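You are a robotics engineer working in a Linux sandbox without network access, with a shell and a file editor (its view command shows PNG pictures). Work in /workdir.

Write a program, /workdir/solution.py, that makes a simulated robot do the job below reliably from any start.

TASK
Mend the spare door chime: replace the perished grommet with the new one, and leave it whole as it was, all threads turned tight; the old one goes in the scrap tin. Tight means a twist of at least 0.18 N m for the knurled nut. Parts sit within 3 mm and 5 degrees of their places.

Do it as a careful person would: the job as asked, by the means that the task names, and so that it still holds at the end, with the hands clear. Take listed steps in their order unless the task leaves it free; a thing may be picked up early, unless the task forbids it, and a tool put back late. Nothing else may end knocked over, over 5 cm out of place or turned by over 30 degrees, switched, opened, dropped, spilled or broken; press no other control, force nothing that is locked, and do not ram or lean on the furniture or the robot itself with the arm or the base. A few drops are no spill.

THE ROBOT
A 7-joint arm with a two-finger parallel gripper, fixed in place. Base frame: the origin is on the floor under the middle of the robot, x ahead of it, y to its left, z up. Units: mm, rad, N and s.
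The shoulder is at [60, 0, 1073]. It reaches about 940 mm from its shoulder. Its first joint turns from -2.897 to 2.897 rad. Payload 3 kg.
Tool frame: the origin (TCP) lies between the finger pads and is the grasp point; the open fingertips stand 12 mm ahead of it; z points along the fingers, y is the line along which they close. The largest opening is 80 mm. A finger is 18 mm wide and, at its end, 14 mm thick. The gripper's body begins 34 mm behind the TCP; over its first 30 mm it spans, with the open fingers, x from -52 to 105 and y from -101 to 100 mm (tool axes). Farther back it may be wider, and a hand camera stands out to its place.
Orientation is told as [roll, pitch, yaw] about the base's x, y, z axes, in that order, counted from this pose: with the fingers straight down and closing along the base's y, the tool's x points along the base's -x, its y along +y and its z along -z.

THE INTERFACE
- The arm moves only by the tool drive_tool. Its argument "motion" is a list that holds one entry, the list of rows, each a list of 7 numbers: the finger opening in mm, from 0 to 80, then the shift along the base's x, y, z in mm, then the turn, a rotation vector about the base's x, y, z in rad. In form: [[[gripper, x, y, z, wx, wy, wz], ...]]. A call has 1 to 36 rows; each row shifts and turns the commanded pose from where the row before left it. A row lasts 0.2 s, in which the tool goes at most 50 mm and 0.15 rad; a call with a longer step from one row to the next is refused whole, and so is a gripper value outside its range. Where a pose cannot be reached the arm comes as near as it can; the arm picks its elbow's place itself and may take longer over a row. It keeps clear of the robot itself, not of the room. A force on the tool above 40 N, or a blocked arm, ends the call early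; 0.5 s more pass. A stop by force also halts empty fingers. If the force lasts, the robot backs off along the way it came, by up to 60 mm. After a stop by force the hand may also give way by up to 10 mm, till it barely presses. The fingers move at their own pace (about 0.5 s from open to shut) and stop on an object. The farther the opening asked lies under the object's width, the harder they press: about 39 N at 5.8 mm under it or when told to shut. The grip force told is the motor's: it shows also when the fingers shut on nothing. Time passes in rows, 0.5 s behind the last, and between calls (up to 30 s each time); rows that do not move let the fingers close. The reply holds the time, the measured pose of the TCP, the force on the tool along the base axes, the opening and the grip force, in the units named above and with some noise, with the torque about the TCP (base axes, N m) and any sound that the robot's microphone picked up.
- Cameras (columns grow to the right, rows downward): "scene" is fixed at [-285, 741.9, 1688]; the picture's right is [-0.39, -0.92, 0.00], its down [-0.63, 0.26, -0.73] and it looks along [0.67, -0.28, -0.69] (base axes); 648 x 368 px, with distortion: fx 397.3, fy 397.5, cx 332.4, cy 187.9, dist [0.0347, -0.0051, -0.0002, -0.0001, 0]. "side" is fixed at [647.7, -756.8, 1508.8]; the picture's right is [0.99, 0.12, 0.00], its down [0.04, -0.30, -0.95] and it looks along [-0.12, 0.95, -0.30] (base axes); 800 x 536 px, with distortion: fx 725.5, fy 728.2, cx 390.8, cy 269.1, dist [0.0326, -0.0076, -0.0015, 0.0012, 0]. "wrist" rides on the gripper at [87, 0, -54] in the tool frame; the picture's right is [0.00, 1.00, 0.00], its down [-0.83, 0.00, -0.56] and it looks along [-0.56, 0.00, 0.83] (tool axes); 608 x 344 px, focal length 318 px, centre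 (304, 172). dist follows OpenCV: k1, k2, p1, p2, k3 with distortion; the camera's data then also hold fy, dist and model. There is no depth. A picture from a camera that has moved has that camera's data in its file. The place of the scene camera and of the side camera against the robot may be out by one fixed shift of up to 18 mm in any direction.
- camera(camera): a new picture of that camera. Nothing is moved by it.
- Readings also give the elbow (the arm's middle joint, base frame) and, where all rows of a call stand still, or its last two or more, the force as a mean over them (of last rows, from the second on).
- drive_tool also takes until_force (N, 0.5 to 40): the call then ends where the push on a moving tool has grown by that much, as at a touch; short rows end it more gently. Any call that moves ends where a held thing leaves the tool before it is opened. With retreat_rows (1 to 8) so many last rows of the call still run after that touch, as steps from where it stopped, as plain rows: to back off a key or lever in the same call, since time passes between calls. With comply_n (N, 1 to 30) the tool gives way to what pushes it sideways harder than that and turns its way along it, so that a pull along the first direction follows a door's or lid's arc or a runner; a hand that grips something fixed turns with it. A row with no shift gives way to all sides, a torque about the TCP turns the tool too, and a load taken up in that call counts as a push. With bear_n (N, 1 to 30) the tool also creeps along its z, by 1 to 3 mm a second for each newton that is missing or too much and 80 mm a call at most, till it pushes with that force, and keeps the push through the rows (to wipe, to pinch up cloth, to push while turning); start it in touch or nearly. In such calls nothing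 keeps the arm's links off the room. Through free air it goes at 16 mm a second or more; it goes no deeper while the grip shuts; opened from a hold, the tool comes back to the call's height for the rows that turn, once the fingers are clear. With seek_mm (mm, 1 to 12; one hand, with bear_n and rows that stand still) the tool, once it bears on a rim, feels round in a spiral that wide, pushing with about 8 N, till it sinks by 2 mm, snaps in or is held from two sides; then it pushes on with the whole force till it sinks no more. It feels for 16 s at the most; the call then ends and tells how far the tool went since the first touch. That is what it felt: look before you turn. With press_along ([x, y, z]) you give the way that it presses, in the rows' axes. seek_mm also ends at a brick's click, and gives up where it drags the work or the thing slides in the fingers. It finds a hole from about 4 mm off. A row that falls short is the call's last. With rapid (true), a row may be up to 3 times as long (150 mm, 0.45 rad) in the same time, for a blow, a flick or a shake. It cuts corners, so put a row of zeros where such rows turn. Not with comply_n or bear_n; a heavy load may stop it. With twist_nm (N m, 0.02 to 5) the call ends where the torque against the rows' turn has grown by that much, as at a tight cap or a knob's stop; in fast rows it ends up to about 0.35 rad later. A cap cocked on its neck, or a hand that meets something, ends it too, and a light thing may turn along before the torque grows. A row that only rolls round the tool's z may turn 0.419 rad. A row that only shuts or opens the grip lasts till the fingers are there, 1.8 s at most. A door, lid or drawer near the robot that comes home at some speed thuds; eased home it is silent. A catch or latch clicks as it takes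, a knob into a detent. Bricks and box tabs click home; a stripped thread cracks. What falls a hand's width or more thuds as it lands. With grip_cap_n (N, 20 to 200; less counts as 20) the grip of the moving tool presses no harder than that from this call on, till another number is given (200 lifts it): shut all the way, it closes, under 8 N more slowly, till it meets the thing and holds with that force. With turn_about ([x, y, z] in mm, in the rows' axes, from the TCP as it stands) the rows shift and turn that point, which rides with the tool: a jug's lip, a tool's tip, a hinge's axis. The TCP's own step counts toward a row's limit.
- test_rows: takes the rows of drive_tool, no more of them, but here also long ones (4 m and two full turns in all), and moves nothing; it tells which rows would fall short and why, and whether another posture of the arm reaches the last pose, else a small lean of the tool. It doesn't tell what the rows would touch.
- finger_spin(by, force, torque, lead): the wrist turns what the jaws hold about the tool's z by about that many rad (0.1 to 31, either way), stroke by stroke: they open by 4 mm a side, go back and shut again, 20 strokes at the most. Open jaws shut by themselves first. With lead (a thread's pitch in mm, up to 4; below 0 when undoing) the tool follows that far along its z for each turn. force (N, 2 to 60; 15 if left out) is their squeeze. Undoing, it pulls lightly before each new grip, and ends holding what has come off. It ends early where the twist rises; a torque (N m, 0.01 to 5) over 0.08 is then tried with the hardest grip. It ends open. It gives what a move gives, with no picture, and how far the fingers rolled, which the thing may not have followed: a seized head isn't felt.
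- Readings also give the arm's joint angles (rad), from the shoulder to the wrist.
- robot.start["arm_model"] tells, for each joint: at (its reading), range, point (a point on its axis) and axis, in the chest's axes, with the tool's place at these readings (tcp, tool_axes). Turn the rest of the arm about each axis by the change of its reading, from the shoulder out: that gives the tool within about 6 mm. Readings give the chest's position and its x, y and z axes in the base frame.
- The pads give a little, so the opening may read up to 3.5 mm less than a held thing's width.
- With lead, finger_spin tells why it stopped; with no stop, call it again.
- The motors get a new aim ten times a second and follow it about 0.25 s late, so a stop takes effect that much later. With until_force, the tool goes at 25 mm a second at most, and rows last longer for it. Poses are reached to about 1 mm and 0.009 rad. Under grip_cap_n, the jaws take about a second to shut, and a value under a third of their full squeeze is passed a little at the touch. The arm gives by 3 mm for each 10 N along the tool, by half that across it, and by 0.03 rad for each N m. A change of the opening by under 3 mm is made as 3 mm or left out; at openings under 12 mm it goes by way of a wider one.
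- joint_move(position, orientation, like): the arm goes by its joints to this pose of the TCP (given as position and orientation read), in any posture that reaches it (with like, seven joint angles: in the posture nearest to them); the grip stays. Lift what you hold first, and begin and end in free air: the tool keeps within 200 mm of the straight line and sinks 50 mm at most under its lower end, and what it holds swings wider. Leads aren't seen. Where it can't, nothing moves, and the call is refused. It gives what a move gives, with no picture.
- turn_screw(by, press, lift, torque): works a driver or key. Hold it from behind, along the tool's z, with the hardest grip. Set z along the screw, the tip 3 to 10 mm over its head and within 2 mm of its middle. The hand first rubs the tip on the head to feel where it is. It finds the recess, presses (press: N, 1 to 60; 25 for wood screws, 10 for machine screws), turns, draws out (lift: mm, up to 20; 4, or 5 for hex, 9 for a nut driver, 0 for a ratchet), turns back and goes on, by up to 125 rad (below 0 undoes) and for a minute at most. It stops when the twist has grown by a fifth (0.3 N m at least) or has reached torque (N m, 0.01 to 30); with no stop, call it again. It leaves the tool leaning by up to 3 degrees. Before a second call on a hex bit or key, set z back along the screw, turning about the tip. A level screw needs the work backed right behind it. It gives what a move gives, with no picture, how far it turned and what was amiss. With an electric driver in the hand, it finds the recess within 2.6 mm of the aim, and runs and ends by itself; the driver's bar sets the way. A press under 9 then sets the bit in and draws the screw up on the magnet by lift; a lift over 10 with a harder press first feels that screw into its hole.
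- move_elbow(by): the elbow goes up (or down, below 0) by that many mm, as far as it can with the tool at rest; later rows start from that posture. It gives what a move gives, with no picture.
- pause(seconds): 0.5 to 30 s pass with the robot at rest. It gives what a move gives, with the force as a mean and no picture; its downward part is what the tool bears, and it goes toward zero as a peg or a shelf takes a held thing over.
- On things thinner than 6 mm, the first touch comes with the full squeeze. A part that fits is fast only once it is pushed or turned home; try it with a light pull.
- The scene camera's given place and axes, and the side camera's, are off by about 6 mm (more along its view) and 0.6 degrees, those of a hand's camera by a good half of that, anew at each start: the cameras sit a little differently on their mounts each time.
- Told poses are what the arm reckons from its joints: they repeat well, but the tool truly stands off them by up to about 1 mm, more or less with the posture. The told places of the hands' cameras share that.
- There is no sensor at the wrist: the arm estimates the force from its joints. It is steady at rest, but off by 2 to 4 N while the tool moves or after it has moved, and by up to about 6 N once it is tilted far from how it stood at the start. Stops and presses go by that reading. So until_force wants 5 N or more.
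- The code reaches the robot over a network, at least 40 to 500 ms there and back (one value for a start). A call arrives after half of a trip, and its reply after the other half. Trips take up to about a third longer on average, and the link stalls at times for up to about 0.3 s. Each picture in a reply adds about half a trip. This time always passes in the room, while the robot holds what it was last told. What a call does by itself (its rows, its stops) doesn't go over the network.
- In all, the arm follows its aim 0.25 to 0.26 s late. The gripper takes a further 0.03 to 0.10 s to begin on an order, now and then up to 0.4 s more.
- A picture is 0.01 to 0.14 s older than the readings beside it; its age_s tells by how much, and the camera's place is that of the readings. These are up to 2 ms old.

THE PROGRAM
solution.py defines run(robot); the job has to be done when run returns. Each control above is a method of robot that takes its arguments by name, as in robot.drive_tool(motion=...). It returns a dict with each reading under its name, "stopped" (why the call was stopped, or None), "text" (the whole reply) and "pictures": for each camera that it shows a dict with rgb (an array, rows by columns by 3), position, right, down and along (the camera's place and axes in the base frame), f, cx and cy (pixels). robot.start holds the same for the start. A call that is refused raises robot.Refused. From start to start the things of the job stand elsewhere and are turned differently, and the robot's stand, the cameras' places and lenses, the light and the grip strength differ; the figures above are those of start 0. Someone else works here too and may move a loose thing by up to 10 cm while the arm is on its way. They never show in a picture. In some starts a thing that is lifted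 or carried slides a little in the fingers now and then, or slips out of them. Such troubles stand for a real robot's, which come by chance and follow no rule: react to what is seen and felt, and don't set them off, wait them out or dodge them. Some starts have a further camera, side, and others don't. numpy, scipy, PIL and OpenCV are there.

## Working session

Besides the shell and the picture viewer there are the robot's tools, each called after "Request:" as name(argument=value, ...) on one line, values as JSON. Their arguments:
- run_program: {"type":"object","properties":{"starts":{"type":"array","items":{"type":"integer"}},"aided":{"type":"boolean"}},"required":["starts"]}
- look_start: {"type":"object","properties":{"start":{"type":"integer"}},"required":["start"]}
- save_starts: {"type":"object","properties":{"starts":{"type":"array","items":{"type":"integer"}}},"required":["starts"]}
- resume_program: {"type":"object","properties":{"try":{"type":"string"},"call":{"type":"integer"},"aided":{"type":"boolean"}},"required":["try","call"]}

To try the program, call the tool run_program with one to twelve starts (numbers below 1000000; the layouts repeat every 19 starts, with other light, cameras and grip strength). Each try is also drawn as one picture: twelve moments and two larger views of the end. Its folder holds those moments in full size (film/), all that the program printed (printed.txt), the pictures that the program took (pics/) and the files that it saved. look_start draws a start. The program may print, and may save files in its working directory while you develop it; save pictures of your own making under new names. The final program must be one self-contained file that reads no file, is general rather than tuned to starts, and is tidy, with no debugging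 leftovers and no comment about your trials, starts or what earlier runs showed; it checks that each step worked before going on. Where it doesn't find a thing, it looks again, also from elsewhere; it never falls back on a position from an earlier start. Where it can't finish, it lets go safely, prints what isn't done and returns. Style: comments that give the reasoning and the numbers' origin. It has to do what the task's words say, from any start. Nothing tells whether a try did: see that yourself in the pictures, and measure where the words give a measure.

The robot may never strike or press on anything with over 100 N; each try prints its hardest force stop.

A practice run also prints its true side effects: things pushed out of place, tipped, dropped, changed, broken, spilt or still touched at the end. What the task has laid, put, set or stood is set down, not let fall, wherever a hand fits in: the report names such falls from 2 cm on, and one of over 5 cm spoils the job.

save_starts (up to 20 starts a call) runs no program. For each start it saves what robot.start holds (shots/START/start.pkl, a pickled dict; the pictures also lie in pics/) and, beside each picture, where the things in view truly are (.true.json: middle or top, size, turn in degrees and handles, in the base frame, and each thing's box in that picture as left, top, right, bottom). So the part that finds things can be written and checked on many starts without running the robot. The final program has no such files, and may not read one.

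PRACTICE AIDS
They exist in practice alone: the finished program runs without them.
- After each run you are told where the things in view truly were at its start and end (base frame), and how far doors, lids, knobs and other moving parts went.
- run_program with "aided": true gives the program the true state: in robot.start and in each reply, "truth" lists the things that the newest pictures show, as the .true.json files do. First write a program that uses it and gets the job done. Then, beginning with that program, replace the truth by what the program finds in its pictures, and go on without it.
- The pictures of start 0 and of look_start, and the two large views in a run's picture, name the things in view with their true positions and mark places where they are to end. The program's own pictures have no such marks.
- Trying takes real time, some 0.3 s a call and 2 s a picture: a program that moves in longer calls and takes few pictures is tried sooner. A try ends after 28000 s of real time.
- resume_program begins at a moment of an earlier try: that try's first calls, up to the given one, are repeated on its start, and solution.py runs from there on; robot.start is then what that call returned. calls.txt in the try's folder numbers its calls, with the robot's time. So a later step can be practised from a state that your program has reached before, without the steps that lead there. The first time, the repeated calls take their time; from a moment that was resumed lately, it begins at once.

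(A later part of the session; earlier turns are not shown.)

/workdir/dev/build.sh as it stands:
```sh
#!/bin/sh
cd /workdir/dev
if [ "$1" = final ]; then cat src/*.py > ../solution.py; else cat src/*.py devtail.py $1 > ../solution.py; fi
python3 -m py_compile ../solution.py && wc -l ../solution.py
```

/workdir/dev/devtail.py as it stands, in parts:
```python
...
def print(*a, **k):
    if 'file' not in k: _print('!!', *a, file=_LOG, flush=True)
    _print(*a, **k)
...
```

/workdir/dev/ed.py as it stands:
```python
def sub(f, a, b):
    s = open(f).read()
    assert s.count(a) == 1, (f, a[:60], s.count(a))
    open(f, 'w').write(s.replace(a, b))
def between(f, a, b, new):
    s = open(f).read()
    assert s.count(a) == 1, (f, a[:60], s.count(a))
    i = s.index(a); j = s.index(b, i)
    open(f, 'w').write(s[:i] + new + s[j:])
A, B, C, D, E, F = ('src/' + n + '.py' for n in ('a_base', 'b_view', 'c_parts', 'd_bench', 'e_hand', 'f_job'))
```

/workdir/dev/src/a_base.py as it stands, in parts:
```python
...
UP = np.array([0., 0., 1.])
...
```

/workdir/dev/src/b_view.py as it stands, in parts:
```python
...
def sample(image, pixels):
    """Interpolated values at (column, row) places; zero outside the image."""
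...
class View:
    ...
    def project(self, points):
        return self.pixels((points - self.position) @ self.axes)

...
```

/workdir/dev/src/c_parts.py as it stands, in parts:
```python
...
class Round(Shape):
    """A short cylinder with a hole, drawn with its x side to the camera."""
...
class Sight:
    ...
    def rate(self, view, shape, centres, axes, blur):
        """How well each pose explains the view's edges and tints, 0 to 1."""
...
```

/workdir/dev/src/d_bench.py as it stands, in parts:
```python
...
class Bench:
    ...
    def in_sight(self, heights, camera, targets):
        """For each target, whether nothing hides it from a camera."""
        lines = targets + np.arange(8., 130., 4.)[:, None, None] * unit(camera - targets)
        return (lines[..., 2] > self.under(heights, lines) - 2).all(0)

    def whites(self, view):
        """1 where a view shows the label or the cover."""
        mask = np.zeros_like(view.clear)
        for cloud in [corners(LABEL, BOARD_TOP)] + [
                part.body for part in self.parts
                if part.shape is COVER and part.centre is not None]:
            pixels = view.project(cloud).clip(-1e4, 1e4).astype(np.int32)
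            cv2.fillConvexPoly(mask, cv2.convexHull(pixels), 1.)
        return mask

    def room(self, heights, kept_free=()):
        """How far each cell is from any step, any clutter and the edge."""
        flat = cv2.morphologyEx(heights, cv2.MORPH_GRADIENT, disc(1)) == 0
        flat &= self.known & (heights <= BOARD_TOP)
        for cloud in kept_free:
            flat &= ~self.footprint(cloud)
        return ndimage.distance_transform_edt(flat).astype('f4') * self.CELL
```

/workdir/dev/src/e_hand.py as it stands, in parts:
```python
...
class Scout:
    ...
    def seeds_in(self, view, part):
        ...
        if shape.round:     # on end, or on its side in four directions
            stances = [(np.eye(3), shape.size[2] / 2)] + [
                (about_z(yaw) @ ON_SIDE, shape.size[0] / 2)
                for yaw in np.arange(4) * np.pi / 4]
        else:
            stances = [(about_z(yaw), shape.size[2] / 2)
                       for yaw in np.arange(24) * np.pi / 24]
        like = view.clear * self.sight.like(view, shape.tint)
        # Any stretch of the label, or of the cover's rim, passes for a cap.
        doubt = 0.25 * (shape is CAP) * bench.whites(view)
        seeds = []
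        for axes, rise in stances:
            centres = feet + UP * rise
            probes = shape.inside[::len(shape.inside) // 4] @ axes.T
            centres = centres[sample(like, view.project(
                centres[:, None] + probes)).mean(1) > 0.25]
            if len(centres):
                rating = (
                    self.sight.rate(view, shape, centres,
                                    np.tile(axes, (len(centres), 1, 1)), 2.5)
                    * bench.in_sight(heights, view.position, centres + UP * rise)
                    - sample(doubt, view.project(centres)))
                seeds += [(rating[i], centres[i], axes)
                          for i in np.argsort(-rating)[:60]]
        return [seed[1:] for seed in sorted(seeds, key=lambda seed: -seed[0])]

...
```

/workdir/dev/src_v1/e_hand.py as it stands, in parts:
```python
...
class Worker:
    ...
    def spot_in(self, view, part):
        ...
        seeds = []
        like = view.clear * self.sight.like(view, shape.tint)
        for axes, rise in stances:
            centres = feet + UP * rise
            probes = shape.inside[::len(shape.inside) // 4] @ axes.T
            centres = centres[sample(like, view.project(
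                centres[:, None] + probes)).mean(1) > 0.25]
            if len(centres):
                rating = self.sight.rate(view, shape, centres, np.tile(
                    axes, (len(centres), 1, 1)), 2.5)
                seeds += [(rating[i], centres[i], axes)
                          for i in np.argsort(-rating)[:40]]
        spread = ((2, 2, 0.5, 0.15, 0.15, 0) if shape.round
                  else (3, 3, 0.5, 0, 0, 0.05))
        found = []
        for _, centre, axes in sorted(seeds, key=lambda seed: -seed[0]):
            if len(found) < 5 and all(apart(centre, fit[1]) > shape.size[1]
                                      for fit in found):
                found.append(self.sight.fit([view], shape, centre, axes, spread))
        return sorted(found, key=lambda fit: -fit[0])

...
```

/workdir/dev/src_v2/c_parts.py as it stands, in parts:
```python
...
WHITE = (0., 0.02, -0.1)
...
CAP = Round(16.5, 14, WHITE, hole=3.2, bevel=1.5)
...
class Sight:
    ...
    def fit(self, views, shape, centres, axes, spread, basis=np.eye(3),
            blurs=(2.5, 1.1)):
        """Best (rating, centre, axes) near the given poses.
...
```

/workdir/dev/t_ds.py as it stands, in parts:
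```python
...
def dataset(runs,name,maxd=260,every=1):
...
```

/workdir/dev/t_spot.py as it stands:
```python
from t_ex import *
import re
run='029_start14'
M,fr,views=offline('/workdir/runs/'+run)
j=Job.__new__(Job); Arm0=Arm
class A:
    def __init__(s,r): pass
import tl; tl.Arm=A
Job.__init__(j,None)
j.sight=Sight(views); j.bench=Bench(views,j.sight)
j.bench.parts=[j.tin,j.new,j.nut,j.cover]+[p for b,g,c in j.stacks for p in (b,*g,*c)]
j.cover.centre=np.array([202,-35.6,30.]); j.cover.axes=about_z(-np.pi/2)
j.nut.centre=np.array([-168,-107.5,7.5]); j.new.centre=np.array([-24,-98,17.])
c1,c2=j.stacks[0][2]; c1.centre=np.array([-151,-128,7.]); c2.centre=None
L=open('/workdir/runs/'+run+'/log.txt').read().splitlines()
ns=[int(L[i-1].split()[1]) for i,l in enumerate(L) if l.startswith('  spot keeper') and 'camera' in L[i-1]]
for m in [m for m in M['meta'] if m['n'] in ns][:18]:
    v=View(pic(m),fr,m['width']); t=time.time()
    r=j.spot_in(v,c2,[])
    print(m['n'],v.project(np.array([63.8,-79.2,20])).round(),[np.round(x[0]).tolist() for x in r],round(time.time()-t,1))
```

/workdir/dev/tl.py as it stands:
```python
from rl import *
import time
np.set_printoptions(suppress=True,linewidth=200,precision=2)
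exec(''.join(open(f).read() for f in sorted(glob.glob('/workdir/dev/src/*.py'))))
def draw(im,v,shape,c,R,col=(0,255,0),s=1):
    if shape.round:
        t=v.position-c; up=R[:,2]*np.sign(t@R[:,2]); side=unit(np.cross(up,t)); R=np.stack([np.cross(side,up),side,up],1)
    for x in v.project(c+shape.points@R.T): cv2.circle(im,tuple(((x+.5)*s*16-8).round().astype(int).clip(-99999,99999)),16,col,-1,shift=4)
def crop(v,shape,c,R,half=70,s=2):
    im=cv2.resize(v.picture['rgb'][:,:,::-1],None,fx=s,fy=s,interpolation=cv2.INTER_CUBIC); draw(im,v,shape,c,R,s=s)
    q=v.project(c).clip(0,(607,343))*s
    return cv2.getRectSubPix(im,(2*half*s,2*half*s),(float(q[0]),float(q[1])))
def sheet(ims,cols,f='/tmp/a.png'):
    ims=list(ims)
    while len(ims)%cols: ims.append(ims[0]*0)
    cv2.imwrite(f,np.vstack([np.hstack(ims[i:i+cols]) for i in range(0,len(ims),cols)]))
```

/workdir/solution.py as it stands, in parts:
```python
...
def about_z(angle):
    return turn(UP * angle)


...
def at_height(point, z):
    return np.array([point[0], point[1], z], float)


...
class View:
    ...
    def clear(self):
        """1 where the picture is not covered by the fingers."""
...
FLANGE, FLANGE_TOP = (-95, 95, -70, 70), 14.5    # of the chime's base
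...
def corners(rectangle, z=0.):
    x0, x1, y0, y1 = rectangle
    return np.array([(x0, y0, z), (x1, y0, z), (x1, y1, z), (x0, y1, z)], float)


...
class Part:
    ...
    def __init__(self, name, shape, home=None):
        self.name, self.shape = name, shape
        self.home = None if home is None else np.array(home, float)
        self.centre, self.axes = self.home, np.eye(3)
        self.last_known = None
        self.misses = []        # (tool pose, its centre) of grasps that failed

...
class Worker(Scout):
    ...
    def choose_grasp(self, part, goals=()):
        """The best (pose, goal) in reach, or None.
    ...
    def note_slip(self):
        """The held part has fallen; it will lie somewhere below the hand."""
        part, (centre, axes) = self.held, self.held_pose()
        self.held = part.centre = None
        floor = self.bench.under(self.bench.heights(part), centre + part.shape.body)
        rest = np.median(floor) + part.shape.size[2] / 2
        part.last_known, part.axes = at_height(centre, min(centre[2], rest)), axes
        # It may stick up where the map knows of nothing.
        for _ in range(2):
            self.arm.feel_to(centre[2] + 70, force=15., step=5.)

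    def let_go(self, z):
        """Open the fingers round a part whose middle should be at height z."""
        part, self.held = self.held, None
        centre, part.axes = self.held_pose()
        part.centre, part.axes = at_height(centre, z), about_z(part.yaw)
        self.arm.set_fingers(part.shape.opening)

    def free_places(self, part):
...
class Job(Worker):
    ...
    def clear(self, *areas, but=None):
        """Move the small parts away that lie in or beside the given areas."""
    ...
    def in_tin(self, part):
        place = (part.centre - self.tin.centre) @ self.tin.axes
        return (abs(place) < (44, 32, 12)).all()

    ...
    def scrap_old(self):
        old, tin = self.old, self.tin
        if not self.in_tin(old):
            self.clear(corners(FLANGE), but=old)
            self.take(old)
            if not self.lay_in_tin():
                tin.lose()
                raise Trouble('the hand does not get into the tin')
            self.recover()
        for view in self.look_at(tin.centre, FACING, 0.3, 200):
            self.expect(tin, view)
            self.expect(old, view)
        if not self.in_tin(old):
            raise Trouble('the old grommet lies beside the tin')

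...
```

```bash
cd /workdir/dev && python3 - <<'EOF'
from ed import *
between(D, '''    def whites(self, view):''', '''    def room(''', '')
sub(E, '''        # Any stretch of the label, or of the cover's rim, passes for a cap.
        doubt = 0.25 * (shape is CAP) * bench.whites(view)
''', '')
sub(E, '''                rating = (
                    self.sight.rate(view, shape, centres,
                                    np.tile(axes, (len(centres), 1, 1)), 2.5)
                    * bench.in_sight(heights, view.position, centres + UP * rise)
                    - sample(doubt, view.project(centres)))
''', '''                rating = self.sight.rate(view, shape, centres, np.tile(
                    axes, (len(centres), 1, 1)), 2.5)
                # The place behind a twin would look as good as the twin itself.
                rating *= bench.in_sight(heights, view.position, centres)
''')
EOF
python3 t_spot.py | head -9
cat > t_cap5.py <<'EOF'
from t_ex import *
runs=sorted(os.path.basename(d) for d in glob.glob('/workdir/runs/02[789]_*') if os.path.isdir(d+'/pics'))
T=[WHITE,BLUISH_WHITE]
S=[Round(17,14,t,hole=2.7) for t in T]
R={0:[],1:[]}
for run in runs:
    D=[d for d in dataset([run],'keeper cap',135) if d['tilt'] in (0,180)][:16]
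    for d in D:
        R[int(d['d']>105)].append([d['sight'].fit([d['view']],s,d['c'],np.eye(3),(1,1,0,0,0,0))[0] for s in S])
for k in R: print(k,len(R[k])); print(np.percentile(R[k],[0,5,25,50,100],axis=0).T)
EOF
python3 t_cap5.py
```

```text
215 [336. 157.] [[66.0, -80.0, 20.0], [156.0, -99.0, 55.0], [141.0, -10.0, 54.0]] 0.6
255 [283. 169.] [[64.0, -79.0, 21.0], [142.0, -16.0, 55.0], [159.0, -21.0, 53.0]] 0.6
283 [336. 103.] [[66.0, -79.0, 19.0]] 0.7
299 [ 37. 154.] [[-153.0, -131.0, 19.0], [-2.0, 98.0, 8.0], [94.0, 264.0, 69.0]] 0.5
344 [237. 279.] [[-9.0, 59.0, 31.0], [21.0, -87.0, 22.0], [84.0, -86.0, 22.0]] 0.6
384 [248. 160.] [[67.0, -79.0, 21.0], [90.0, -87.0, 22.0]] 0.7
388 [461. 148.] [[64.0, -79.0, 20.0], [248.0, -98.0, 54.0], [261.0, -31.0, 56.0]] 0.7
416 [335. 213.] [[62.0, -81.0, 20.0], [248.0, -97.0, 52.0], [261.0, -6.0, 56.0]] 0.7
420 [329. -17.] [[39.0, 41.0, 48.0]] 0.6
0 46
[[0.49 0.56 0.61 0.65 0.82]
 [0.43 0.48 0.55 0.58 0.84]]
1 178
[[0.45 0.57 0.67 0.72 0.87]
 [0.43 0.53 0.61 0.66 0.86]]
```

```bash
cd /workdir/dev && python3 - <<'EOF'
from ed import *
sub(C, '''        self.last_known = None
''', '''        self.last_known, self.fallen = None, False
''')
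sub(E, '''        self.held = part.centre = None
        floor =''', '''        self.held, part.centre, part.fallen = None, None, True
        floor =''')
sub(E, '''        part.centre, part.axes = at_height(centre, z), about_z(part.yaw)
''', '''        part.centre, part.axes = at_height(centre, z), about_z(part.yaw)
        part.fallen = False
''')
sub(F, '''        if not self.in_tin(old):
            self.clear(corners(FLANGE), but=old)
''', '''        # If it has only fallen in, it is taken up and set down where that can be done.
        if not self.in_tin(old) or (
                old.fallen and not old.misses and self.choose_grasp(old)):
            self.clear(corners(FLANGE), but=old)
''')
EOF
cp -r src src_v3; ./build.sh final; awk 'length>92{print FILENAME": "FNR": "length}' ../solution.py; grep -n "WHITE" ../solution.py
```

```text
1913 ../solution.py
491:WHITE = (0., 0.02, -0.1, 0.065)
492:BLUISH_WHITE = (-0.02, 0.055, -0.1, 0.04)   # the label and the plate are warmer
624:    return Shape((184, 134, 60), WHITE, edges,
644:CAP = Round(17, 14, BLUISH_WHITE, hole=2.7)
```

Request:
run_program(starts=[114,115,116,117])

```text
start 114: the program ran to its end; ended at 1138 s after 620 calls; force stops 0; side effects: none; picture: runs/030_start114/film.png
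truly, at the start (base frame, mm): new grommet middle [338.0, 516.0, 917.0], turned 113.0 degrees; chime cover middle [441.0, 582.0, 945.0], turned -45.0 degrees; knurled nut middle [441.0, 582.0, 984.0], turned -45.0 degrees; chime scrap top [189.0, 696.0, 904.0], turned -24.0 degrees
truly, at the end (base frame, mm): new grommet middle [378.0, 584.0, 928.0], turned 37.0 degrees; chime cover middle [441.0, 581.0, 945.0], turned -45.0 degrees; knurled nut middle [441.0, 582.0, 984.0], turned -37.0 degrees; perished grommet middle [190.0, 696.0, 909.0], turned -45.0 degrees; chime scrap top [189.0, 696.0, 904.0], turned -24.0 degrees; torch middle [515.0, 798.0, 922.0], turned -155.0 degrees; tape measure middle [663.0, 734.0, 933.0], turned 165.0 degrees; battery tester spring contact middle [612.0, 331.0, 925.0], slid to -0.0 (shut 0.0, open 6.0); scrap tin middle [189.0, 696.0, 914.0], turned -24.0 degrees; rubber mallet middle [833.0, 508.0, 929.0], turned 143.0 degrees; battery tester middle [649.0, 324.0, 915.0], turned -53.0 degrees; battery tester button middle [641.0, 293.0, 920.0], slid to -0.0 (shut 0.0, open 2.0); workbench right drawer middle [585.0, 455.0, 731.0], slid to 0.0 (shut 0.0, open 370.0); wall anchor middle [424.0, 999.0, 1089.0], turned 144.0 degrees; anchors drawer of the organizer middle [422.0, 1000.0, 1099.0], slid to 0.0 (shut 0.0, open 110.0); spackle tub middle [673.0, 759.0, 1423.0], turned -23.0 degrees
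truly, parts that move: battery tester spring contact slides from 0 (shut) to 6 (open) mm: -0 at the start, -0 to -0 on the way, -0 at the end; battery tester button slides from 0 (shut) to 2 (open) mm: -0 at the start, -0 to -0 on the way, -0 at the end; anchors drawer of the organizer slides from 0 (shut) to 110 (open) mm: 0 at the start, 0 to 0 on the way, 0 at the end; faucet drawer of the organizer slides from 0 (shut) to 110 (open) mm: 0 at the start, 0 to 0 on the way, 0 at the end; washers drawer of the organizer slides from 0 (shut) to 110 (open) mm: -0 at the start, -0 to -0 on the way, -0 at the end; spare drawer of the organizer slides from 0 (shut) to 110 (open) mm: 0 at the start, 0 to 0 on the way, 0 at the end; felt drawer of the organizer slides from 0 (shut) to 110 (open) mm: 0 at the start, 0 to 0 on the way, 0 at the end; workbench right drawer slides from 0 (shut) to 370 (open) mm: 0 at the start, 0 to 0 on the way, 0 at the end
lift the tone bar off: the long bar slipped out of the fingers
screw the nut on tight: the knurled nut slipped out of the fingers
The chime is mended.

start 115: the program ran to its end; ended at 969 s after 527 calls; force stops 0; side effects: none; picture: runs/030_start115/film.png
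truly, at the start (base frame, mm): new grommet middle [498.0, 360.0, 917.0], turned 159.0 degrees; chime cover middle [511.0, 511.0, 945.0], turned -45.0 degrees; knurled nut middle [511.0, 511.0, 984.0], turned -45.0 degrees; chime scrap top [248.0, 629.0, 904.0], turned -64.0 degrees; scrap tin middle [248.0, 629.0, 914.0], turned -64.0 degrees
truly, at the end (base frame, mm): new grommet middle [449.0, 514.0, 928.0], turned -157.0 degrees; chime cover middle [511.0, 511.0, 945.0], turned -45.0 degrees; knurled nut middle [511.0, 511.0, 984.0], turned 139.0 degrees; perished grommet middle [248.0, 629.0, 909.0], turned -45.0 degrees; chime scrap top [248.0, 629.0, 904.0], turned -64.0 degrees; torch middle [585.0, 727.0, 922.0], turned -155.0 degrees; tape measure middle [734.0, 663.0, 933.0], turned 165.0 degrees; battery tester spring contact middle [682.0, 260.0, 925.0], slid to -0.0 (shut 0.0, open 6.0); rubber mallet middle [904.0, 437.0, 929.0], turned 143.0 degrees; scrap tin middle [248.0, 629.0, 914.0], turned -64.0 degrees; battery tester middle [720.0, 253.0, 915.0], turned -53.0 degrees; battery tester button middle [712.0, 222.0, 920.0], slid to -0.0 (shut 0.0, open 2.0); wall anchor middle [503.0, 895.0, 1089.0], turned 153.0 degrees; workbench right drawer middle [656.0, 384.0, 731.0], slid to 0.0 (shut 0.0, open 370.0); anchors drawer of the organizer middle [493.0, 930.0, 1099.0], slid to 0.0 (shut 0.0, open 110.0); spackle tub middle [744.0, 689.0, 1423.0], turned -23.0 degrees
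truly, parts that move: battery tester spring contact slides from 0 (shut) to 6 (open) mm: -0 at the start, -0 to -0 on the way, -0 at the end; battery tester button slides from 0 (shut) to 2 (open) mm: -0 at the start, -0 to -0 on the way, -0 at the end; anchors drawer of the organizer slides from 0 (shut) to 110 (open) mm: 0 at the start, 0 to 0 on the way, 0 at the end; faucet drawer of the organizer slides from 0 (shut) to 110 (open) mm: 0 at the start, 0 to 0 on the way, 0 at the end; washers drawer of the organizer slides from 0 (shut) to 110 (open) mm: -0 at the start, -0 to -0 on the way, -0 at the end; spare drawer of the organizer slides from 0 (shut) to 110 (open) mm: 0 at the start, 0 to 0 on the way, 0 at the end; felt drawer of the organizer slides from 0 (shut) to 110 (open) mm: 0 at the start, 0 to 0 on the way, 0 at the end; workbench right drawer slides from 0 (shut) to 370 (open) mm: 0 at the start, 0 to 0 on the way, 0 at the end
The chime is mended.

start 116: the program ran to its end; ended at 975 s after 540 calls; force stops 0; side effects: none; picture: runs/030_start116/film.png
truly, at the start (base frame, mm): new grommet middle [357.0, 480.0, 912.0], turned -133.0 degrees; chime cover middle [476.0, 405.0, 945.0], turned -45.0 degrees; knurled nut middle [476.0, 405.0, 984.0], turned -45.0 degrees; chime scrap top [215.0, 514.0, 904.0], turned -25.0 degrees; scrap tin middle [215.0, 514.0, 914.0], turned -25.0 degrees
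truly, at the end (base frame, mm): new grommet middle [414.0, 408.0, 928.0], turned 140.0 degrees; chime cover middle [476.0, 404.0, 945.0], turned -45.0 degrees; knurled nut middle [476.0, 405.0, 984.0], turned -33.0 degrees; perished grommet middle [216.0, 514.0, 909.0], turned -44.0 degrees; chime scrap top [215.0, 514.0, 904.0], turned -25.0 degrees; torch middle [550.0, 621.0, 922.0], turned -155.0 degrees; tape measure middle [699.0, 557.0, 933.0], turned 165.0 degrees; battery tester spring contact middle [647.0, 154.0, 925.0], slid to -0.0 (shut 0.0, open 6.0); scrap tin middle [215.0, 514.0, 914.0], turned -25.0 degrees; rubber mallet middle [868.0, 331.0, 929.0], turned 143.0 degrees; battery tester middle [684.0, 147.0, 915.0], turned -53.0 degrees; battery tester button middle [677.0, 116.0, 920.0], slid to -0.0 (shut 0.0, open 2.0); workbench right drawer middle [621.0, 278.0, 731.0], slid to 0.0 (shut 0.0, open 370.0); anchors drawer of the organizer middle [457.0, 824.0, 1099.0], slid to 0.0 (shut 0.0, open 110.0); spackle tub middle [709.0, 583.0, 1423.0], turned -23.0 degrees; wood glue tub middle [639.0, 651.0, 1432.0], turned -30.0 degrees
truly, parts that move: battery tester spring contact slides from 0 (shut) to 6 (open) mm: -0 at the start, -0 to -0 on the way, -0 at the end; battery tester button slides from 0 (shut) to 2 (open) mm: -0 at the start, -0 to -0 on the way, -0 at the end; anchors drawer of the organizer slides from 0 (shut) to 110 (open) mm: 0 at the start, 0 to 0 on the way, 0 at the end; faucet drawer of the organizer slides from 0 (shut) to 110 (open) mm: 0 at the start, 0 to 0 on the way, 0 at the end; washers drawer of the organizer slides from 0 (shut) to 110 (open) mm: -0 at the start, -0 to -0 on the way, -0 at the end; spare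 drawer of the organizer slides from 0 (shut) to 110 (open) mm: 0 at the start, 0 to 0 on the way, 0 at the end; felt drawer of the organizer slides from 0 (shut) to 110 (open) mm: 0 at the start, 0 to 0 on the way, 0 at the end; workbench right drawer slides from 0 (shut) to 370 (open) mm: 0 at the start, 0 to 0 on the way, 0 at the end
The chime is mended.

start 117: the program ran to its end; ended at 1018 s after 550 calls; force stops 0; side effects: none; picture: runs/030_start117/film.png
truly, at the start (base frame, mm): new grommet middle [333.0, 306.0, 913.0], turned 153.0 degrees; chime cover middle [405.0, 476.0, 945.0], turned -45.0 degrees; knurled nut middle [405.0, 476.0, 984.0], turned -45.0 degrees; chime scrap top [132.0, 581.0, 904.0], turned -32.0 degrees; scrap tin middle [132.0, 581.0, 914.0], turned -32.0 degrees
truly, at the end (base frame, mm): new grommet middle [343.0, 479.0, 928.0], turned -21.0 degrees; chime cover middle [405.0, 476.0, 945.0], turned -45.0 degrees; knurled nut middle [405.0, 476.0, 984.0], turned -55.0 degrees; perished grommet middle [131.0, 583.0, 909.0], turned -45.0 degrees; chime scrap top [132.0, 581.0, 904.0], turned -32.0 degrees; torch middle [479.0, 692.0, 922.0], turned -155.0 degrees; tape measure middle [628.0, 628.0, 933.0], turned 165.0 degrees; battery tester spring contact middle [576.0, 225.0, 925.0], slid to -0.0 (shut 0.0, open 6.0); rubber mallet middle [798.0, 402.0, 929.0], turned 143.0 degrees; scrap tin middle [132.0, 581.0, 914.0], turned -32.0 degrees; battery tester middle [614.0, 218.0, 915.0], turned -53.0 degrees; battery tester button middle [606.0, 187.0, 920.0], slid to -0.0 (shut 0.0, open 2.0); workbench right drawer middle [550.0, 348.0, 731.0], slid to 0.0 (shut 0.0, open 370.0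); anchors drawer of the organizer middle [387.0, 894.0, 1099.0], slid to 0.0 (shut 0.0, open 110.0); spackle tub middle [638.0, 653.0, 1423.0], turned -23.0 degrees; door chime leaflet middle [855.0, 487.0, 1050.0], turned -45.0 degrees
truly, parts that move: battery tester spring contact slides from 0 (shut) to 6 (open) mm: -0 at the start, -0 to -0 on the way, -0 at the end; battery tester button slides from 0 (shut) to 2 (open) mm: -0 at the start, -0 to -0 on the way, -0 at the end; anchors drawer of the organizer slides from 0 (shut) to 110 (open) mm: 0 at the start, 0 to 0 on the way, 0 at the end; faucet drawer of the organizer slides from 0 (shut) to 110 (open) mm: 0 at the start, 0 to 0 on the way, 0 at the end; washers drawer of the organizer slides from 0 (shut) to 110 (open) mm: -0 at the start, -0 to -0 on the way, -0 at the end; spare drawer of the organizer slides from 0 (shut) to 110 (open) mm: 0 at the start, 0 to 0 on the way, 0 at the end; felt drawer of the organizer slides from 0 (shut) to 110 (open) mm: 0 at the start, 0 to 0 on the way, 0 at the end; workbench right drawer slides from 0 (shut) to 370 (open) mm: 0 at the start, 0 to 0 on the way, 0 at the end
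The chime is mended.
```

View /workdir/runs/030_start114/film.png

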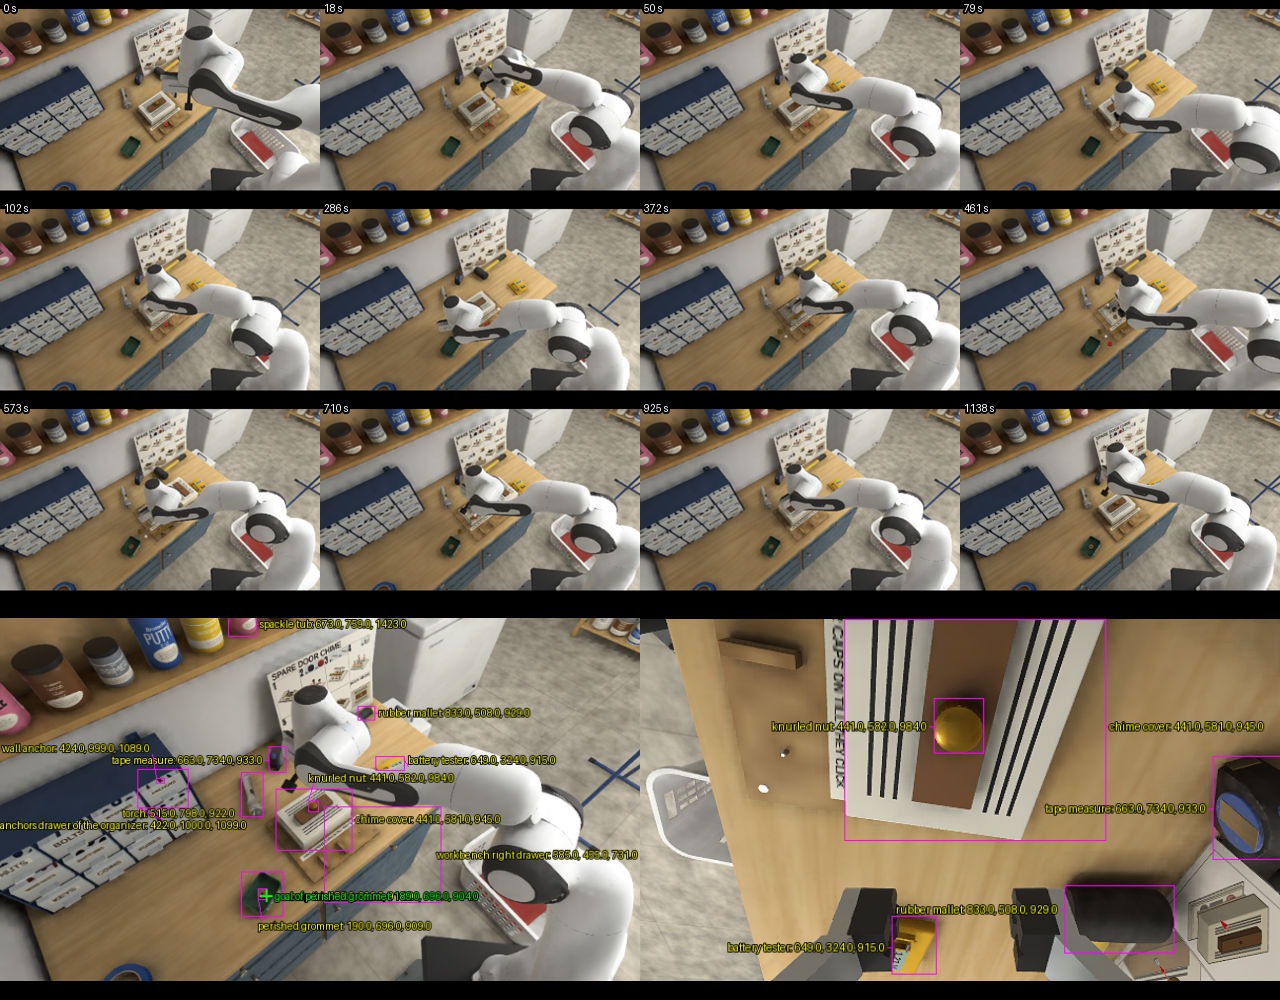

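```bash
cd /workdir; tail -25 runs/030_start114/calls.txt | cut -c1-220; ls runs/030_start114; ls start0/pics; df -h /workdir | tail -1
```

```text
596 1098.5 s drive_tool
597 1099.8 s drive_tool
598 1102.8 s drive_tool
599 1104.9 s drive_tool
600 1106.2 s drive_tool
601 1108.8 s drive_tool
602 1109.7 s drive_tool
603 1110.9 s drive_tool
604 1114.2 s drive_tool
605 1116.2 s drive_tool
606 1117.5 s drive_tool
607 1117.6 s test_rows
608 1118.5 s drive_tool
609 1119.7 s drive_tool
610 1120.6 s drive_tool
611 1120.7 s camera
612 1121.0 s test_rows
613 1124.0 s drive_tool
614 1124.9 s drive_tool
615 1125.0 s camera
616 1125.3 s test_rows
617 1131.6 s drive_tool
618 1132.4 s drive_tool
619 1132.6 s camera
620 1137.5 s drive_tool
calls.txt
film
film.png
pics
printed.txt
solution.py
000_scene.json
000_scene.png
000_side.json
000_side.png
000_wrist.json
000_wrist.png
/dev/vda        252G  3.3G   78G   5% /
```

```bash
cd /workdir/runs; for d in 02[3-9]_*; do echo -n "$d:$(grep -c 'heard.*snap' $d/log.txt)/$(grep -c 'twist True' $d/log.txt) "; done; echo
```

```text
023_start10:2/2 023_start13:2/2 023_start14:0/0 023_start15:2/2 023_start16:2/2 023_start17:2/2 023_start3:2/2 023_start4:2/2 023_start5:2/2 023_start6:2/2 023_start8:2/2 023_start9:2/2 024_start14:2/2 025_start11:2/2 025_start12:0/0 025_start2:0/0 025_start7:1/0 026_start11:0/0 026_start12:2/2 026_start2:0/0 026_start7:2/2 027_start11:2/2 027_start3:2/2 027_start5:2/2 027_start8:2/2 028_start0:2/2 028_start1:2/2 028_start13:2/2 028_start16:2/3 028_start18:2/2 028_start9:2/2 029_start10:0/0 029_start14:2/2 029_start15:2/2 029_start17:2/2 029_start4:2/3 029_start6:1/0 
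```

Request:
run_program(starts=[118,119,120,121,122,123])

```text
start 118: the program ran to its end; ended at 1091 s after 642 calls; force stops 0; side effects: none; picture: runs/031_start118/film.png
truly, at the start (base frame, mm): new grommet middle [333.0, 516.0, 917.0], turned -8.0 degrees; chime cover middle [511.0, 511.0, 945.0], turned -45.0 degrees; knurled nut middle [511.0, 511.0, 984.0], turned -45.0 degrees; chime scrap top [350.0, 647.0, 904.0], turned -33.0 degrees; scrap tin middle [350.0, 647.0, 914.0], turned -33.0 degrees
truly, at the end (base frame, mm): new grommet middle [449.0, 514.0, 928.0], turned -70.0 degrees; chime cover middle [512.0, 511.0, 945.0], turned -46.0 degrees; knurled nut middle [511.0, 511.0, 984.0], turned 147.0 degrees; perished grommet middle [351.0, 647.0, 909.0], turned -45.0 degrees; chime scrap top [350.0, 647.0, 904.0], turned -33.0 degrees; torch middle [585.0, 727.0, 922.0], turned -155.0 degrees; scrap tin middle [350.0, 647.0, 914.0], turned -33.0 degrees; tape measure middle [734.0, 663.0, 933.0], turned 165.0 degrees; battery tester spring contact middle [682.0, 260.0, 925.0], slid to -0.0 (shut 0.0, open 6.0); rubber mallet middle [904.0, 437.0, 929.0], turned 143.0 degrees; battery tester middle [720.0, 253.0, 915.0], turned -53.0 degrees; battery tester button middle [712.0, 222.0, 920.0], slid to -0.0 (shut 0.0, open 2.0); wall anchor middle [503.0, 895.0, 1089.0], turned 153.0 degrees; faucet washer middle [501.0, 896.0, 1001.0], turned 153.0 degrees; workbench right drawer middle [656.0, 384.0, 731.0], slid to 0.0 (shut 0.0, open 370.0); wall anchor middle [494.0, 929.0, 1089.0], turned 144.0 degrees
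truly, parts that move: battery tester spring contact slides from 0 (shut) to 6 (open) mm: -0 at the start, -0 to -0 on the way, -0 at the end; battery tester button slides from 0 (shut) to 2 (open) mm: -0 at the start, -0 to -0 on the way, -0 at the end; anchors drawer of the organizer slides from 0 (shut) to 110 (open) mm: 0 at the start, 0 to 0 on the way, 0 at the end; faucet drawer of the organizer slides from 0 (shut) to 110 (open) mm: 0 at the start, 0 to 0 on the way, 0 at the end; washers drawer of the organizer slides from 0 (shut) to 110 (open) mm: -0 at the start, -0 to -0 on the way, -0 at the end; workbench right drawer slides from 0 (shut) to 370 (open) mm: 0 at the start, 0 to 0 on the way, 0 at the end; spare drawer of the organizer slides from 0 (shut) to 110 (open) mm: 0 at the start, 0 to 0 on the way, 0 at the end; workbench left top drawer slides from 0 (shut) to 370 (open) mm: 0 at the start, 0 to 0 on the way, 0 at the end
lift the tone bar off: the new grommet slipped out of the fingers
press the second keeper cap on: the keeper cap slipped out of the fingers
screw the nut on tight: the knurled nut does not go down to its place
The chime is mended.

start 119: the program ran to its end; ended at 1101 s after 545 calls; force stops 0; side effects: none; picture: runs/031_start119/film.png
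truly, at the start (base frame, mm): new grommet middle [456.0, 323.0, 917.0], turned -148.0 degrees; chime cover middle [511.0, 441.0, 945.0], turned -45.0 degrees; knurled nut middle [511.0, 441.0, 984.0], turned -45.0 degrees; chime scrap top [262.0, 593.0, 904.0], turned -57.0 degrees
truly, at the end (base frame, mm): new grommet middle [449.0, 443.0, 928.0], turned -105.0 degrees; chime cover middle [512.0, 440.0, 945.0], turned -45.0 degrees; knurled nut middle [511.0, 441.0, 984.0], turned -53.0 degrees; perished grommet middle [263.0, 593.0, 909.0], turned -45.0 degrees; chime scrap top [262.0, 593.0, 904.0], turned -57.0 degrees; torch middle [586.0, 656.0, 922.0], turned -155.0 degrees; tape measure middle [734.0, 593.0, 933.0], turned 165.0 degrees; battery tester spring contact middle [682.0, 189.0, 925.0], slid to -0.0 (shut 0.0, open 6.0); rubber mallet middle [904.0, 366.0, 929.0], turned 143.0 degrees; scrap tin middle [262.0, 593.0, 914.0], turned -57.0 degrees; battery tester middle [720.0, 182.0, 915.0], turned -53.0 degrees; battery tester button middle [712.0, 151.0, 920.0], slid to -0.0 (shut 0.0, open 2.0); workbench right drawer middle [656.0, 313.0, 731.0], slid to 0.0 (shut 0.0, open 370.0); anchors drawer of the organizer middle [493.0, 859.0, 1099.0], slid to 0.0 (shut 0.0, open 110.0); spackle tub middle [744.0, 618.0, 1423.0], turned -23.0 degrees; faucet drawer of the organizer middle [493.0, 859.0, 1014.0], slid to 0.0 (shut 0.0, open 110.0)
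truly, parts that move: battery tester spring contact slides from 0 (shut) to 6 (open) mm: -0 at the start, -0 to -0 on the way, -0 at the end; battery tester button slides from 0 (shut) to 2 (open) mm: -0 at the start, -0 to -0 on the way, -0 at the end; anchors drawer of the organizer slides from 0 (shut) to 110 (open) mm: 0 at the start, 0 to 0 on the way, 0 at the end; faucet drawer of the organizer slides from 0 (shut) to 110 (open) mm: 0 at the start, 0 to 0 on the way, 0 at the end; washers drawer of the organizer slides from 0 (shut) to 110 (open) mm: -0 at the start, -0 to -0 on the way, -0 at the end; spare drawer of the organizer slides from 0 (shut) to 110 (open) mm: 0 at the start, 0 to 0 on the way, 0 at the end; felt drawer of the organizer slides from 0 (shut) to 110 (open) mm: 0 at the start, 0 to 0 on the way, 0 at the end; workbench right drawer slides from 0 (shut) to 370 (open) mm: 0 at the start, 0 to 0 on the way, 0 at the end
The chime is mended.

start 120: the program ran to its end; ended at 957 s after 541 calls; force stops 0; side effects: none; picture: runs/031_start120/film.png
truly, at the start (base frame, mm): new grommet middle [305.0, 374.0, 905.0], turned -72.0 degrees; chime cover middle [476.0, 476.0, 945.0], turned -45.0 degrees; knurled nut middle [476.0, 476.0, 984.0], turned -45.0 degrees; chime scrap top [285.0, 626.0, 904.0], turned -60.0 degrees; scrap tin middle [285.0, 626.0, 914.0], turned -60.0 degrees
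truly, at the end (base frame, mm): new grommet middle [414.0, 478.0, 928.0], turned -68.0 degrees; chime cover middle [476.0, 476.0, 945.0], turned -45.0 degrees; knurled nut middle [476.0, 476.0, 983.0], turned 70.0 degrees; perished grommet middle [286.0, 627.0, 909.0], turned -45.0 degrees; chime scrap top [285.0, 626.0, 904.0], turned -60.0 degrees; torch middle [550.0, 692.0, 922.0], turned -155.0 degrees; tape measure middle [699.0, 628.0, 933.0], turned 165.0 degrees; scrap tin middle [285.0, 626.0, 914.0], turned -60.0 degrees; battery tester spring contact middle [647.0, 225.0, 925.0], slid to -0.0 (shut 0.0, open 6.0); rubber mallet middle [868.0, 402.0, 929.0], turned 143.0 degrees; battery tester middle [684.0, 218.0, 915.0], turned -53.0 degrees; battery tester button middle [677.0, 187.0, 920.0], slid to -0.0 (shut 0.0, open 2.0); workbench right drawer middle [621.0, 348.0, 731.0], slid to 0.0 (shut 0.0, open 370.0); anchors drawer of the organizer middle [457.0, 894.0, 1099.0], slid to 0.0 (shut 0.0, open 110.0); spackle tub middle [709.0, 653.0, 1423.0], turned -23.0 degrees; faucet drawer of the organizer middle [457.0, 894.0, 1014.0], slid to 0.0 (shut 0.0, open 110.0)
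truly, parts that move: battery tester spring contact slides from 0 (shut) to 6 (open) mm: -0 at the start, -0 to -0 on the way, -0 at the end; battery tester button slides from 0 (shut) to 2 (open) mm: -0 at the start, -0 to -0 on the way, -0 at the end; anchors drawer of the organizer slides from 0 (shut) to 110 (open) mm: 0 at the start, 0 to 0 on the way, 0 at the end; faucet drawer of the organizer slides from 0 (shut) to 110 (open) mm: 0 at the start, 0 to 0 on the way, 0 at the end; washers drawer of the organizer slides from 0 (shut) to 110 (open) mm: -0 at the start, -0 to -0 on the way, -0 at the end; spare drawer of the organizer slides from 0 (shut) to 110 (open) mm: 0 at the start, 0 to 0 on the way, 0 at the end; felt drawer of the organizer slides from 0 (shut) to 110 (open) mm: 0 at the start, 0 to 0 on the way, 0 at the end; workbench right drawer slides from 0 (shut) to 370 (open) mm: 0 at the start, 0 to 0 on the way, 0 at the end
The chime is mended.

start 121: the program ran to its end; ended at 954 s after 527 calls; force stops 0; side effects: none; picture: runs/031_start121/film.png
truly, at the start (base frame, mm): new grommet middle [558.0, -146.0, 905.0], turned 10.0 degrees; chime cover middle [723.0, 50.0, 945.0], turned -90.0 degrees; knurled nut middle [723.0, 50.0, 984.0], turned -90.0 degrees; chime scrap top [637.0, 328.0, 904.0], turned -114.0 degrees; scrap tin middle [637.0, 328.0, 914.0], turned -114.0 degrees
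truly, at the end (base frame, mm): new grommet middle [681.0, 96.0, 928.0], turned 10.0 degrees; chime cover middle [723.0, 50.0, 945.0], turned -91.0 degrees; knurled nut middle [723.0, 50.0, 984.0], turned -85.0 degrees; perished grommet middle [638.0, 327.0, 909.0], turned -90.0 degrees; chime scrap top [637.0, 328.0, 904.0], turned -114.0 degrees; torch middle [928.0, 150.0, 922.0], turned 160.0 degrees; tape measure middle [988.0, 0.0, 933.0], turned 120.0 degrees; battery tester spring contact middle [666.0, -249.0, 925.0], slid to -0.0 (shut 0.0, open 6.0); rubber mallet middle [948.0, -280.0, 929.0], turned 98.0 degrees; scrap tin middle [637.0, 328.0, 914.0], turned -114.0 degrees; battery tester middle [688.0, -280.0, 915.0], turned -98.0 degrees; battery tester button middle [660.0, -296.0, 920.0], slid to -0.0 (shut 0.0, open 2.0); workbench right drawer middle [735.0, -142.0, 731.0], slid to 0.0 (shut 0.0, open 370.0); anchors drawer of the organizer middle [1006.0, 359.0, 1099.0], slid to 0.0 (shut 0.0, open 110.0); spackle tub middle [1013.0, 11.0, 1423.0], turned -68.0 degrees; door chime leaflet middle [1049.0, -260.0, 1050.0], turned -90.0 degrees
truly, parts that move: battery tester spring contact slides from 0 (shut) to 6 (open) mm: -0 at the start, -0 to -0 on the way, -0 at the end; battery tester button slides from 0 (shut) to 2 (open) mm: -0 at the start, -0 to -0 on the way, -0 at the end; anchors drawer of the organizer slides from 0 (shut) to 110 (open) mm: 0 at the start, 0 to 0 on the way, 0 at the end; faucet drawer of the organizer slides from 0 (shut) to 110 (open) mm: 0 at the start, 0 to 0 on the way, 0 at the end; washers drawer of the organizer slides from 0 (shut) to 110 (open) mm: -0 at the start, -0 to -0 on the way, -0 at the end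; spare drawer of the organizer slides from 0 (shut) to 110 (open) mm: 0 at the start, 0 to 0 on the way, 0 at the end; felt drawer of the organizer slides from 0 (shut) to 110 (open) mm: 0 at the start, 0 to 0 on the way, 0 at the end; workbench right drawer slides from 0 (shut) to 370 (open) mm: 0 at the start, 0 to 0 on the way, 0 at the end
The chime is mended.

start 122: the program ran to its end; ended at 1010 s after 568 calls; force stops 0; side effects: none; picture: runs/031_start122/film.png
truly, at the start (base frame, mm): new grommet middle [390.0, 403.0, 911.0], turned 24.0 degrees; chime cover middle [334.0, 547.0, 945.0], turned -45.0 degrees; knurled nut middle [334.0, 547.0, 984.0], turned -45.0 degrees; chime scrap top [89.0, 673.0, 904.0], turned -74.0 degrees; scrap tin middle [89.0, 673.0, 914.0], turned -74.0 degrees
truly, at the end (base frame, mm): new grommet middle [273.0, 549.0, 928.0], turned 113.0 degrees; chime cover middle [334.0, 548.0, 945.0], turned -45.0 degrees; knurled nut middle [334.0, 547.0, 984.0], turned -23.0 degrees; torch middle [409.0, 762.0, 922.0], turned -155.0 degrees; tape measure middle [557.0, 699.0, 933.0], turned 165.0 degrees; battery tester spring contact middle [506.0, 295.0, 925.0], slid to -0.0 (shut 0.0, open 6.0); scrap tin middle [89.0, 673.0, 914.0], turned -74.0 degrees; rubber mallet middle [727.0, 472.0, 929.0], turned 143.0 degrees; battery tester middle [543.0, 288.0, 915.0], turned -53.0 degrees; battery tester button middle [535.0, 257.0, 920.0], slid to -0.0 (shut 0.0, open 2.0); workbench right drawer middle [479.0, 419.0, 731.0], slid to 0.0 (shut 0.0, open 370.0); anchors drawer of the organizer middle [316.0, 965.0, 1099.0], slid to 0.0 (shut 0.0, open 110.0); spackle tub middle [567.0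, 724.0, 1423.0], turned -23.0 degrees; door chime leaflet middle [784.0, 558.0, 1050.0], turned -45.0 degrees; faucet drawer of the organizer middle [316.0, 965.0, 1014.0], slid to 0.0 (shut 0.0, open 110.0); wood glue tub middle [498.0, 793.0, 1432.0], turned -30.0 degrees
truly, parts that move: battery tester spring contact slides from 0 (shut) to 6 (open) mm: -0 at the start, -0 to -0 on the way, -0 at the end; battery tester button slides from 0 (shut) to 2 (open) mm: -0 at the start, -0 to -0 on the way, -0 at the end; anchors drawer of the organizer slides from 0 (shut) to 110 (open) mm: 0 at the start, 0 to 0 on the way, 0 at the end; faucet drawer of the organizer slides from 0 (shut) to 110 (open) mm: 0 at the start, 0 to 0 on the way, 0 at the end; washers drawer of the organizer slides from 0 (shut) to 110 (open) mm: -0 at the start, -0 to -0 on the way, -0 at the end; spare drawer of the organizer slides from 0 (shut) to 110 (open) mm: 0 at the start, 0 to 0 on the way, 0 at the end; felt drawer of the organizer slides from 0 (shut) to 110 (open) mm: 0 at the start, 0 to 0 on the way, 0 at the end; workbench right drawer slides from 0 (shut) to 370 (open) mm: 0 at the start, 0 to 0 on the way, 0 at the end
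The chime is mended.

start 123: the program ran to its end; ended at 939 s after 550 calls; force stops 0; side effects: none; picture: runs/031_start123/film.png
truly, at the start (base frame, mm): new grommet middle [315.0, 414.0, 917.0], turned 147.0 degrees; chime cover middle [441.0, 511.0, 945.0], turned -45.0 degrees; knurled nut middle [441.0, 511.0, 984.0], turned -45.0 degrees; chime scrap top [246.0, 679.0, 904.0], turned -66.0 degrees; scrap tin middle [246.0, 679.0, 914.0], turned -66.0 degrees
truly, at the end (base frame, mm): new grommet middle [378.0, 514.0, 928.0], turned -168.0 degrees; chime cover middle [441.0, 510.0, 945.0], turned -45.0 degrees; knurled nut middle [441.0, 511.0, 983.0], turned -65.0 degrees; perished grommet middle [246.0, 680.0, 909.0], turned -45.0 degrees; chime scrap top [246.0, 679.0, 904.0], turned -66.0 degrees; torch middle [515.0, 727.0, 922.0], turned -155.0 degrees; tape measure middle [663.0, 663.0, 933.0], turned 165.0 degrees; scrap tin middle [246.0, 679.0, 914.0], turned -66.0 degrees; battery tester spring contact middle [612.0, 260.0, 925.0], slid to -0.0 (shut 0.0, open 6.0); rubber mallet middle [833.0, 437.0, 929.0], turned 143.0 degrees; battery tester middle [649.0, 253.0, 915.0], turned -53.0 degrees; battery tester button middle [641.0, 222.0, 920.0], slid to -0.0 (shut 0.0, open 2.0); wall anchor middle [432.0, 895.0, 1089.0], turned 153.0 degrees; workbench right drawer middle [585.0, 384.0, 731.0], slid to 0.0 (shut 0.0, open 370.0); anchors drawer of the organizer middle [422.0, 930.0, 1099.0], slid to 0.0 (shut 0.0, open 110.0); spackle tub middle [673.0, 689.0, 1423.0], turned -23.0 degrees
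truly, parts that move: battery tester spring contact slides from 0 (shut) to 6 (open) mm: -0 at the start, -0 to -0 on the way, -0 at the end; battery tester button slides from 0 (shut) to 2 (open) mm: -0 at the start, -0 to -0 on the way, -0 at the end; anchors drawer of the organizer slides from 0 (shut) to 110 (open) mm: 0 at the start, 0 to 0 on the way, 0 at the end; faucet drawer of the organizer slides from 0 (shut) to 110 (open) mm: 0 at the start, 0 to 0 on the way, 0 at the end; washers drawer of the organizer slides from 0 (shut) to 110 (open) mm: -0 at the start, -0 to -0 on the way, -0 at the end; spare drawer of the organizer slides from 0 (shut) to 110 (open) mm: 0 at the start, 0 to 0 on the way, 0 at the end; felt drawer of the organizer slides from 0 (shut) to 110 (open) mm: 0 at the start, 0 to 0 on the way, 0 at the end; workbench right drawer slides from 0 (shut) to 370 (open) mm: 0 at the start, 0 to 0 on the way, 0 at the end
The chime is mended.
```

```bash
cd /workdir; cmp solution.py runs/031_start122/solution.py && echo same; ls runs/031_start122/film; ls runs/031_start122/pics | grep png | wc -l; ls runs/031_start122/pics | head -4; cd dev; cat rl.py | head -30
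```

```text
same
00_0s.png
01_20s.png
02_44s.png
03_72s.png
04_95s.png
05_281s.png
06_333s.png
07_412s.png
08_510s.png
09_634s.png
10_821s.png
11_1010s.png
97
000_scene.json
000_scene.png
000_side.json
000_side.png
# offline loader for dev runs
import pickle,glob,os,sys,json
import numpy as np, cv2
def load_run(d):
    if not os.path.isdir(d): d=glob.glob(f'/workdir/runs/{int(d):03d}_*')[0]
    M=pickle.load(open(d+'/meta.pkl','rb'))
    fs=sorted(glob.glob(d+'/pics/*.png'),key=lambda f:int(os.path.basename(f).split('_')[0]))
    fs=[f for f in fs if int(os.path.basename(f).split('_')[0])>0]
    fs=fs[len(fs)-len(M['meta']):]
    for m,f in zip(M['meta'],fs): m['file']=f
    M['dir']=d
    return M
def pic(m): return dict(m['pic'],rgb=cv2.imread(m['file'])[:,:,::-1].copy())
```

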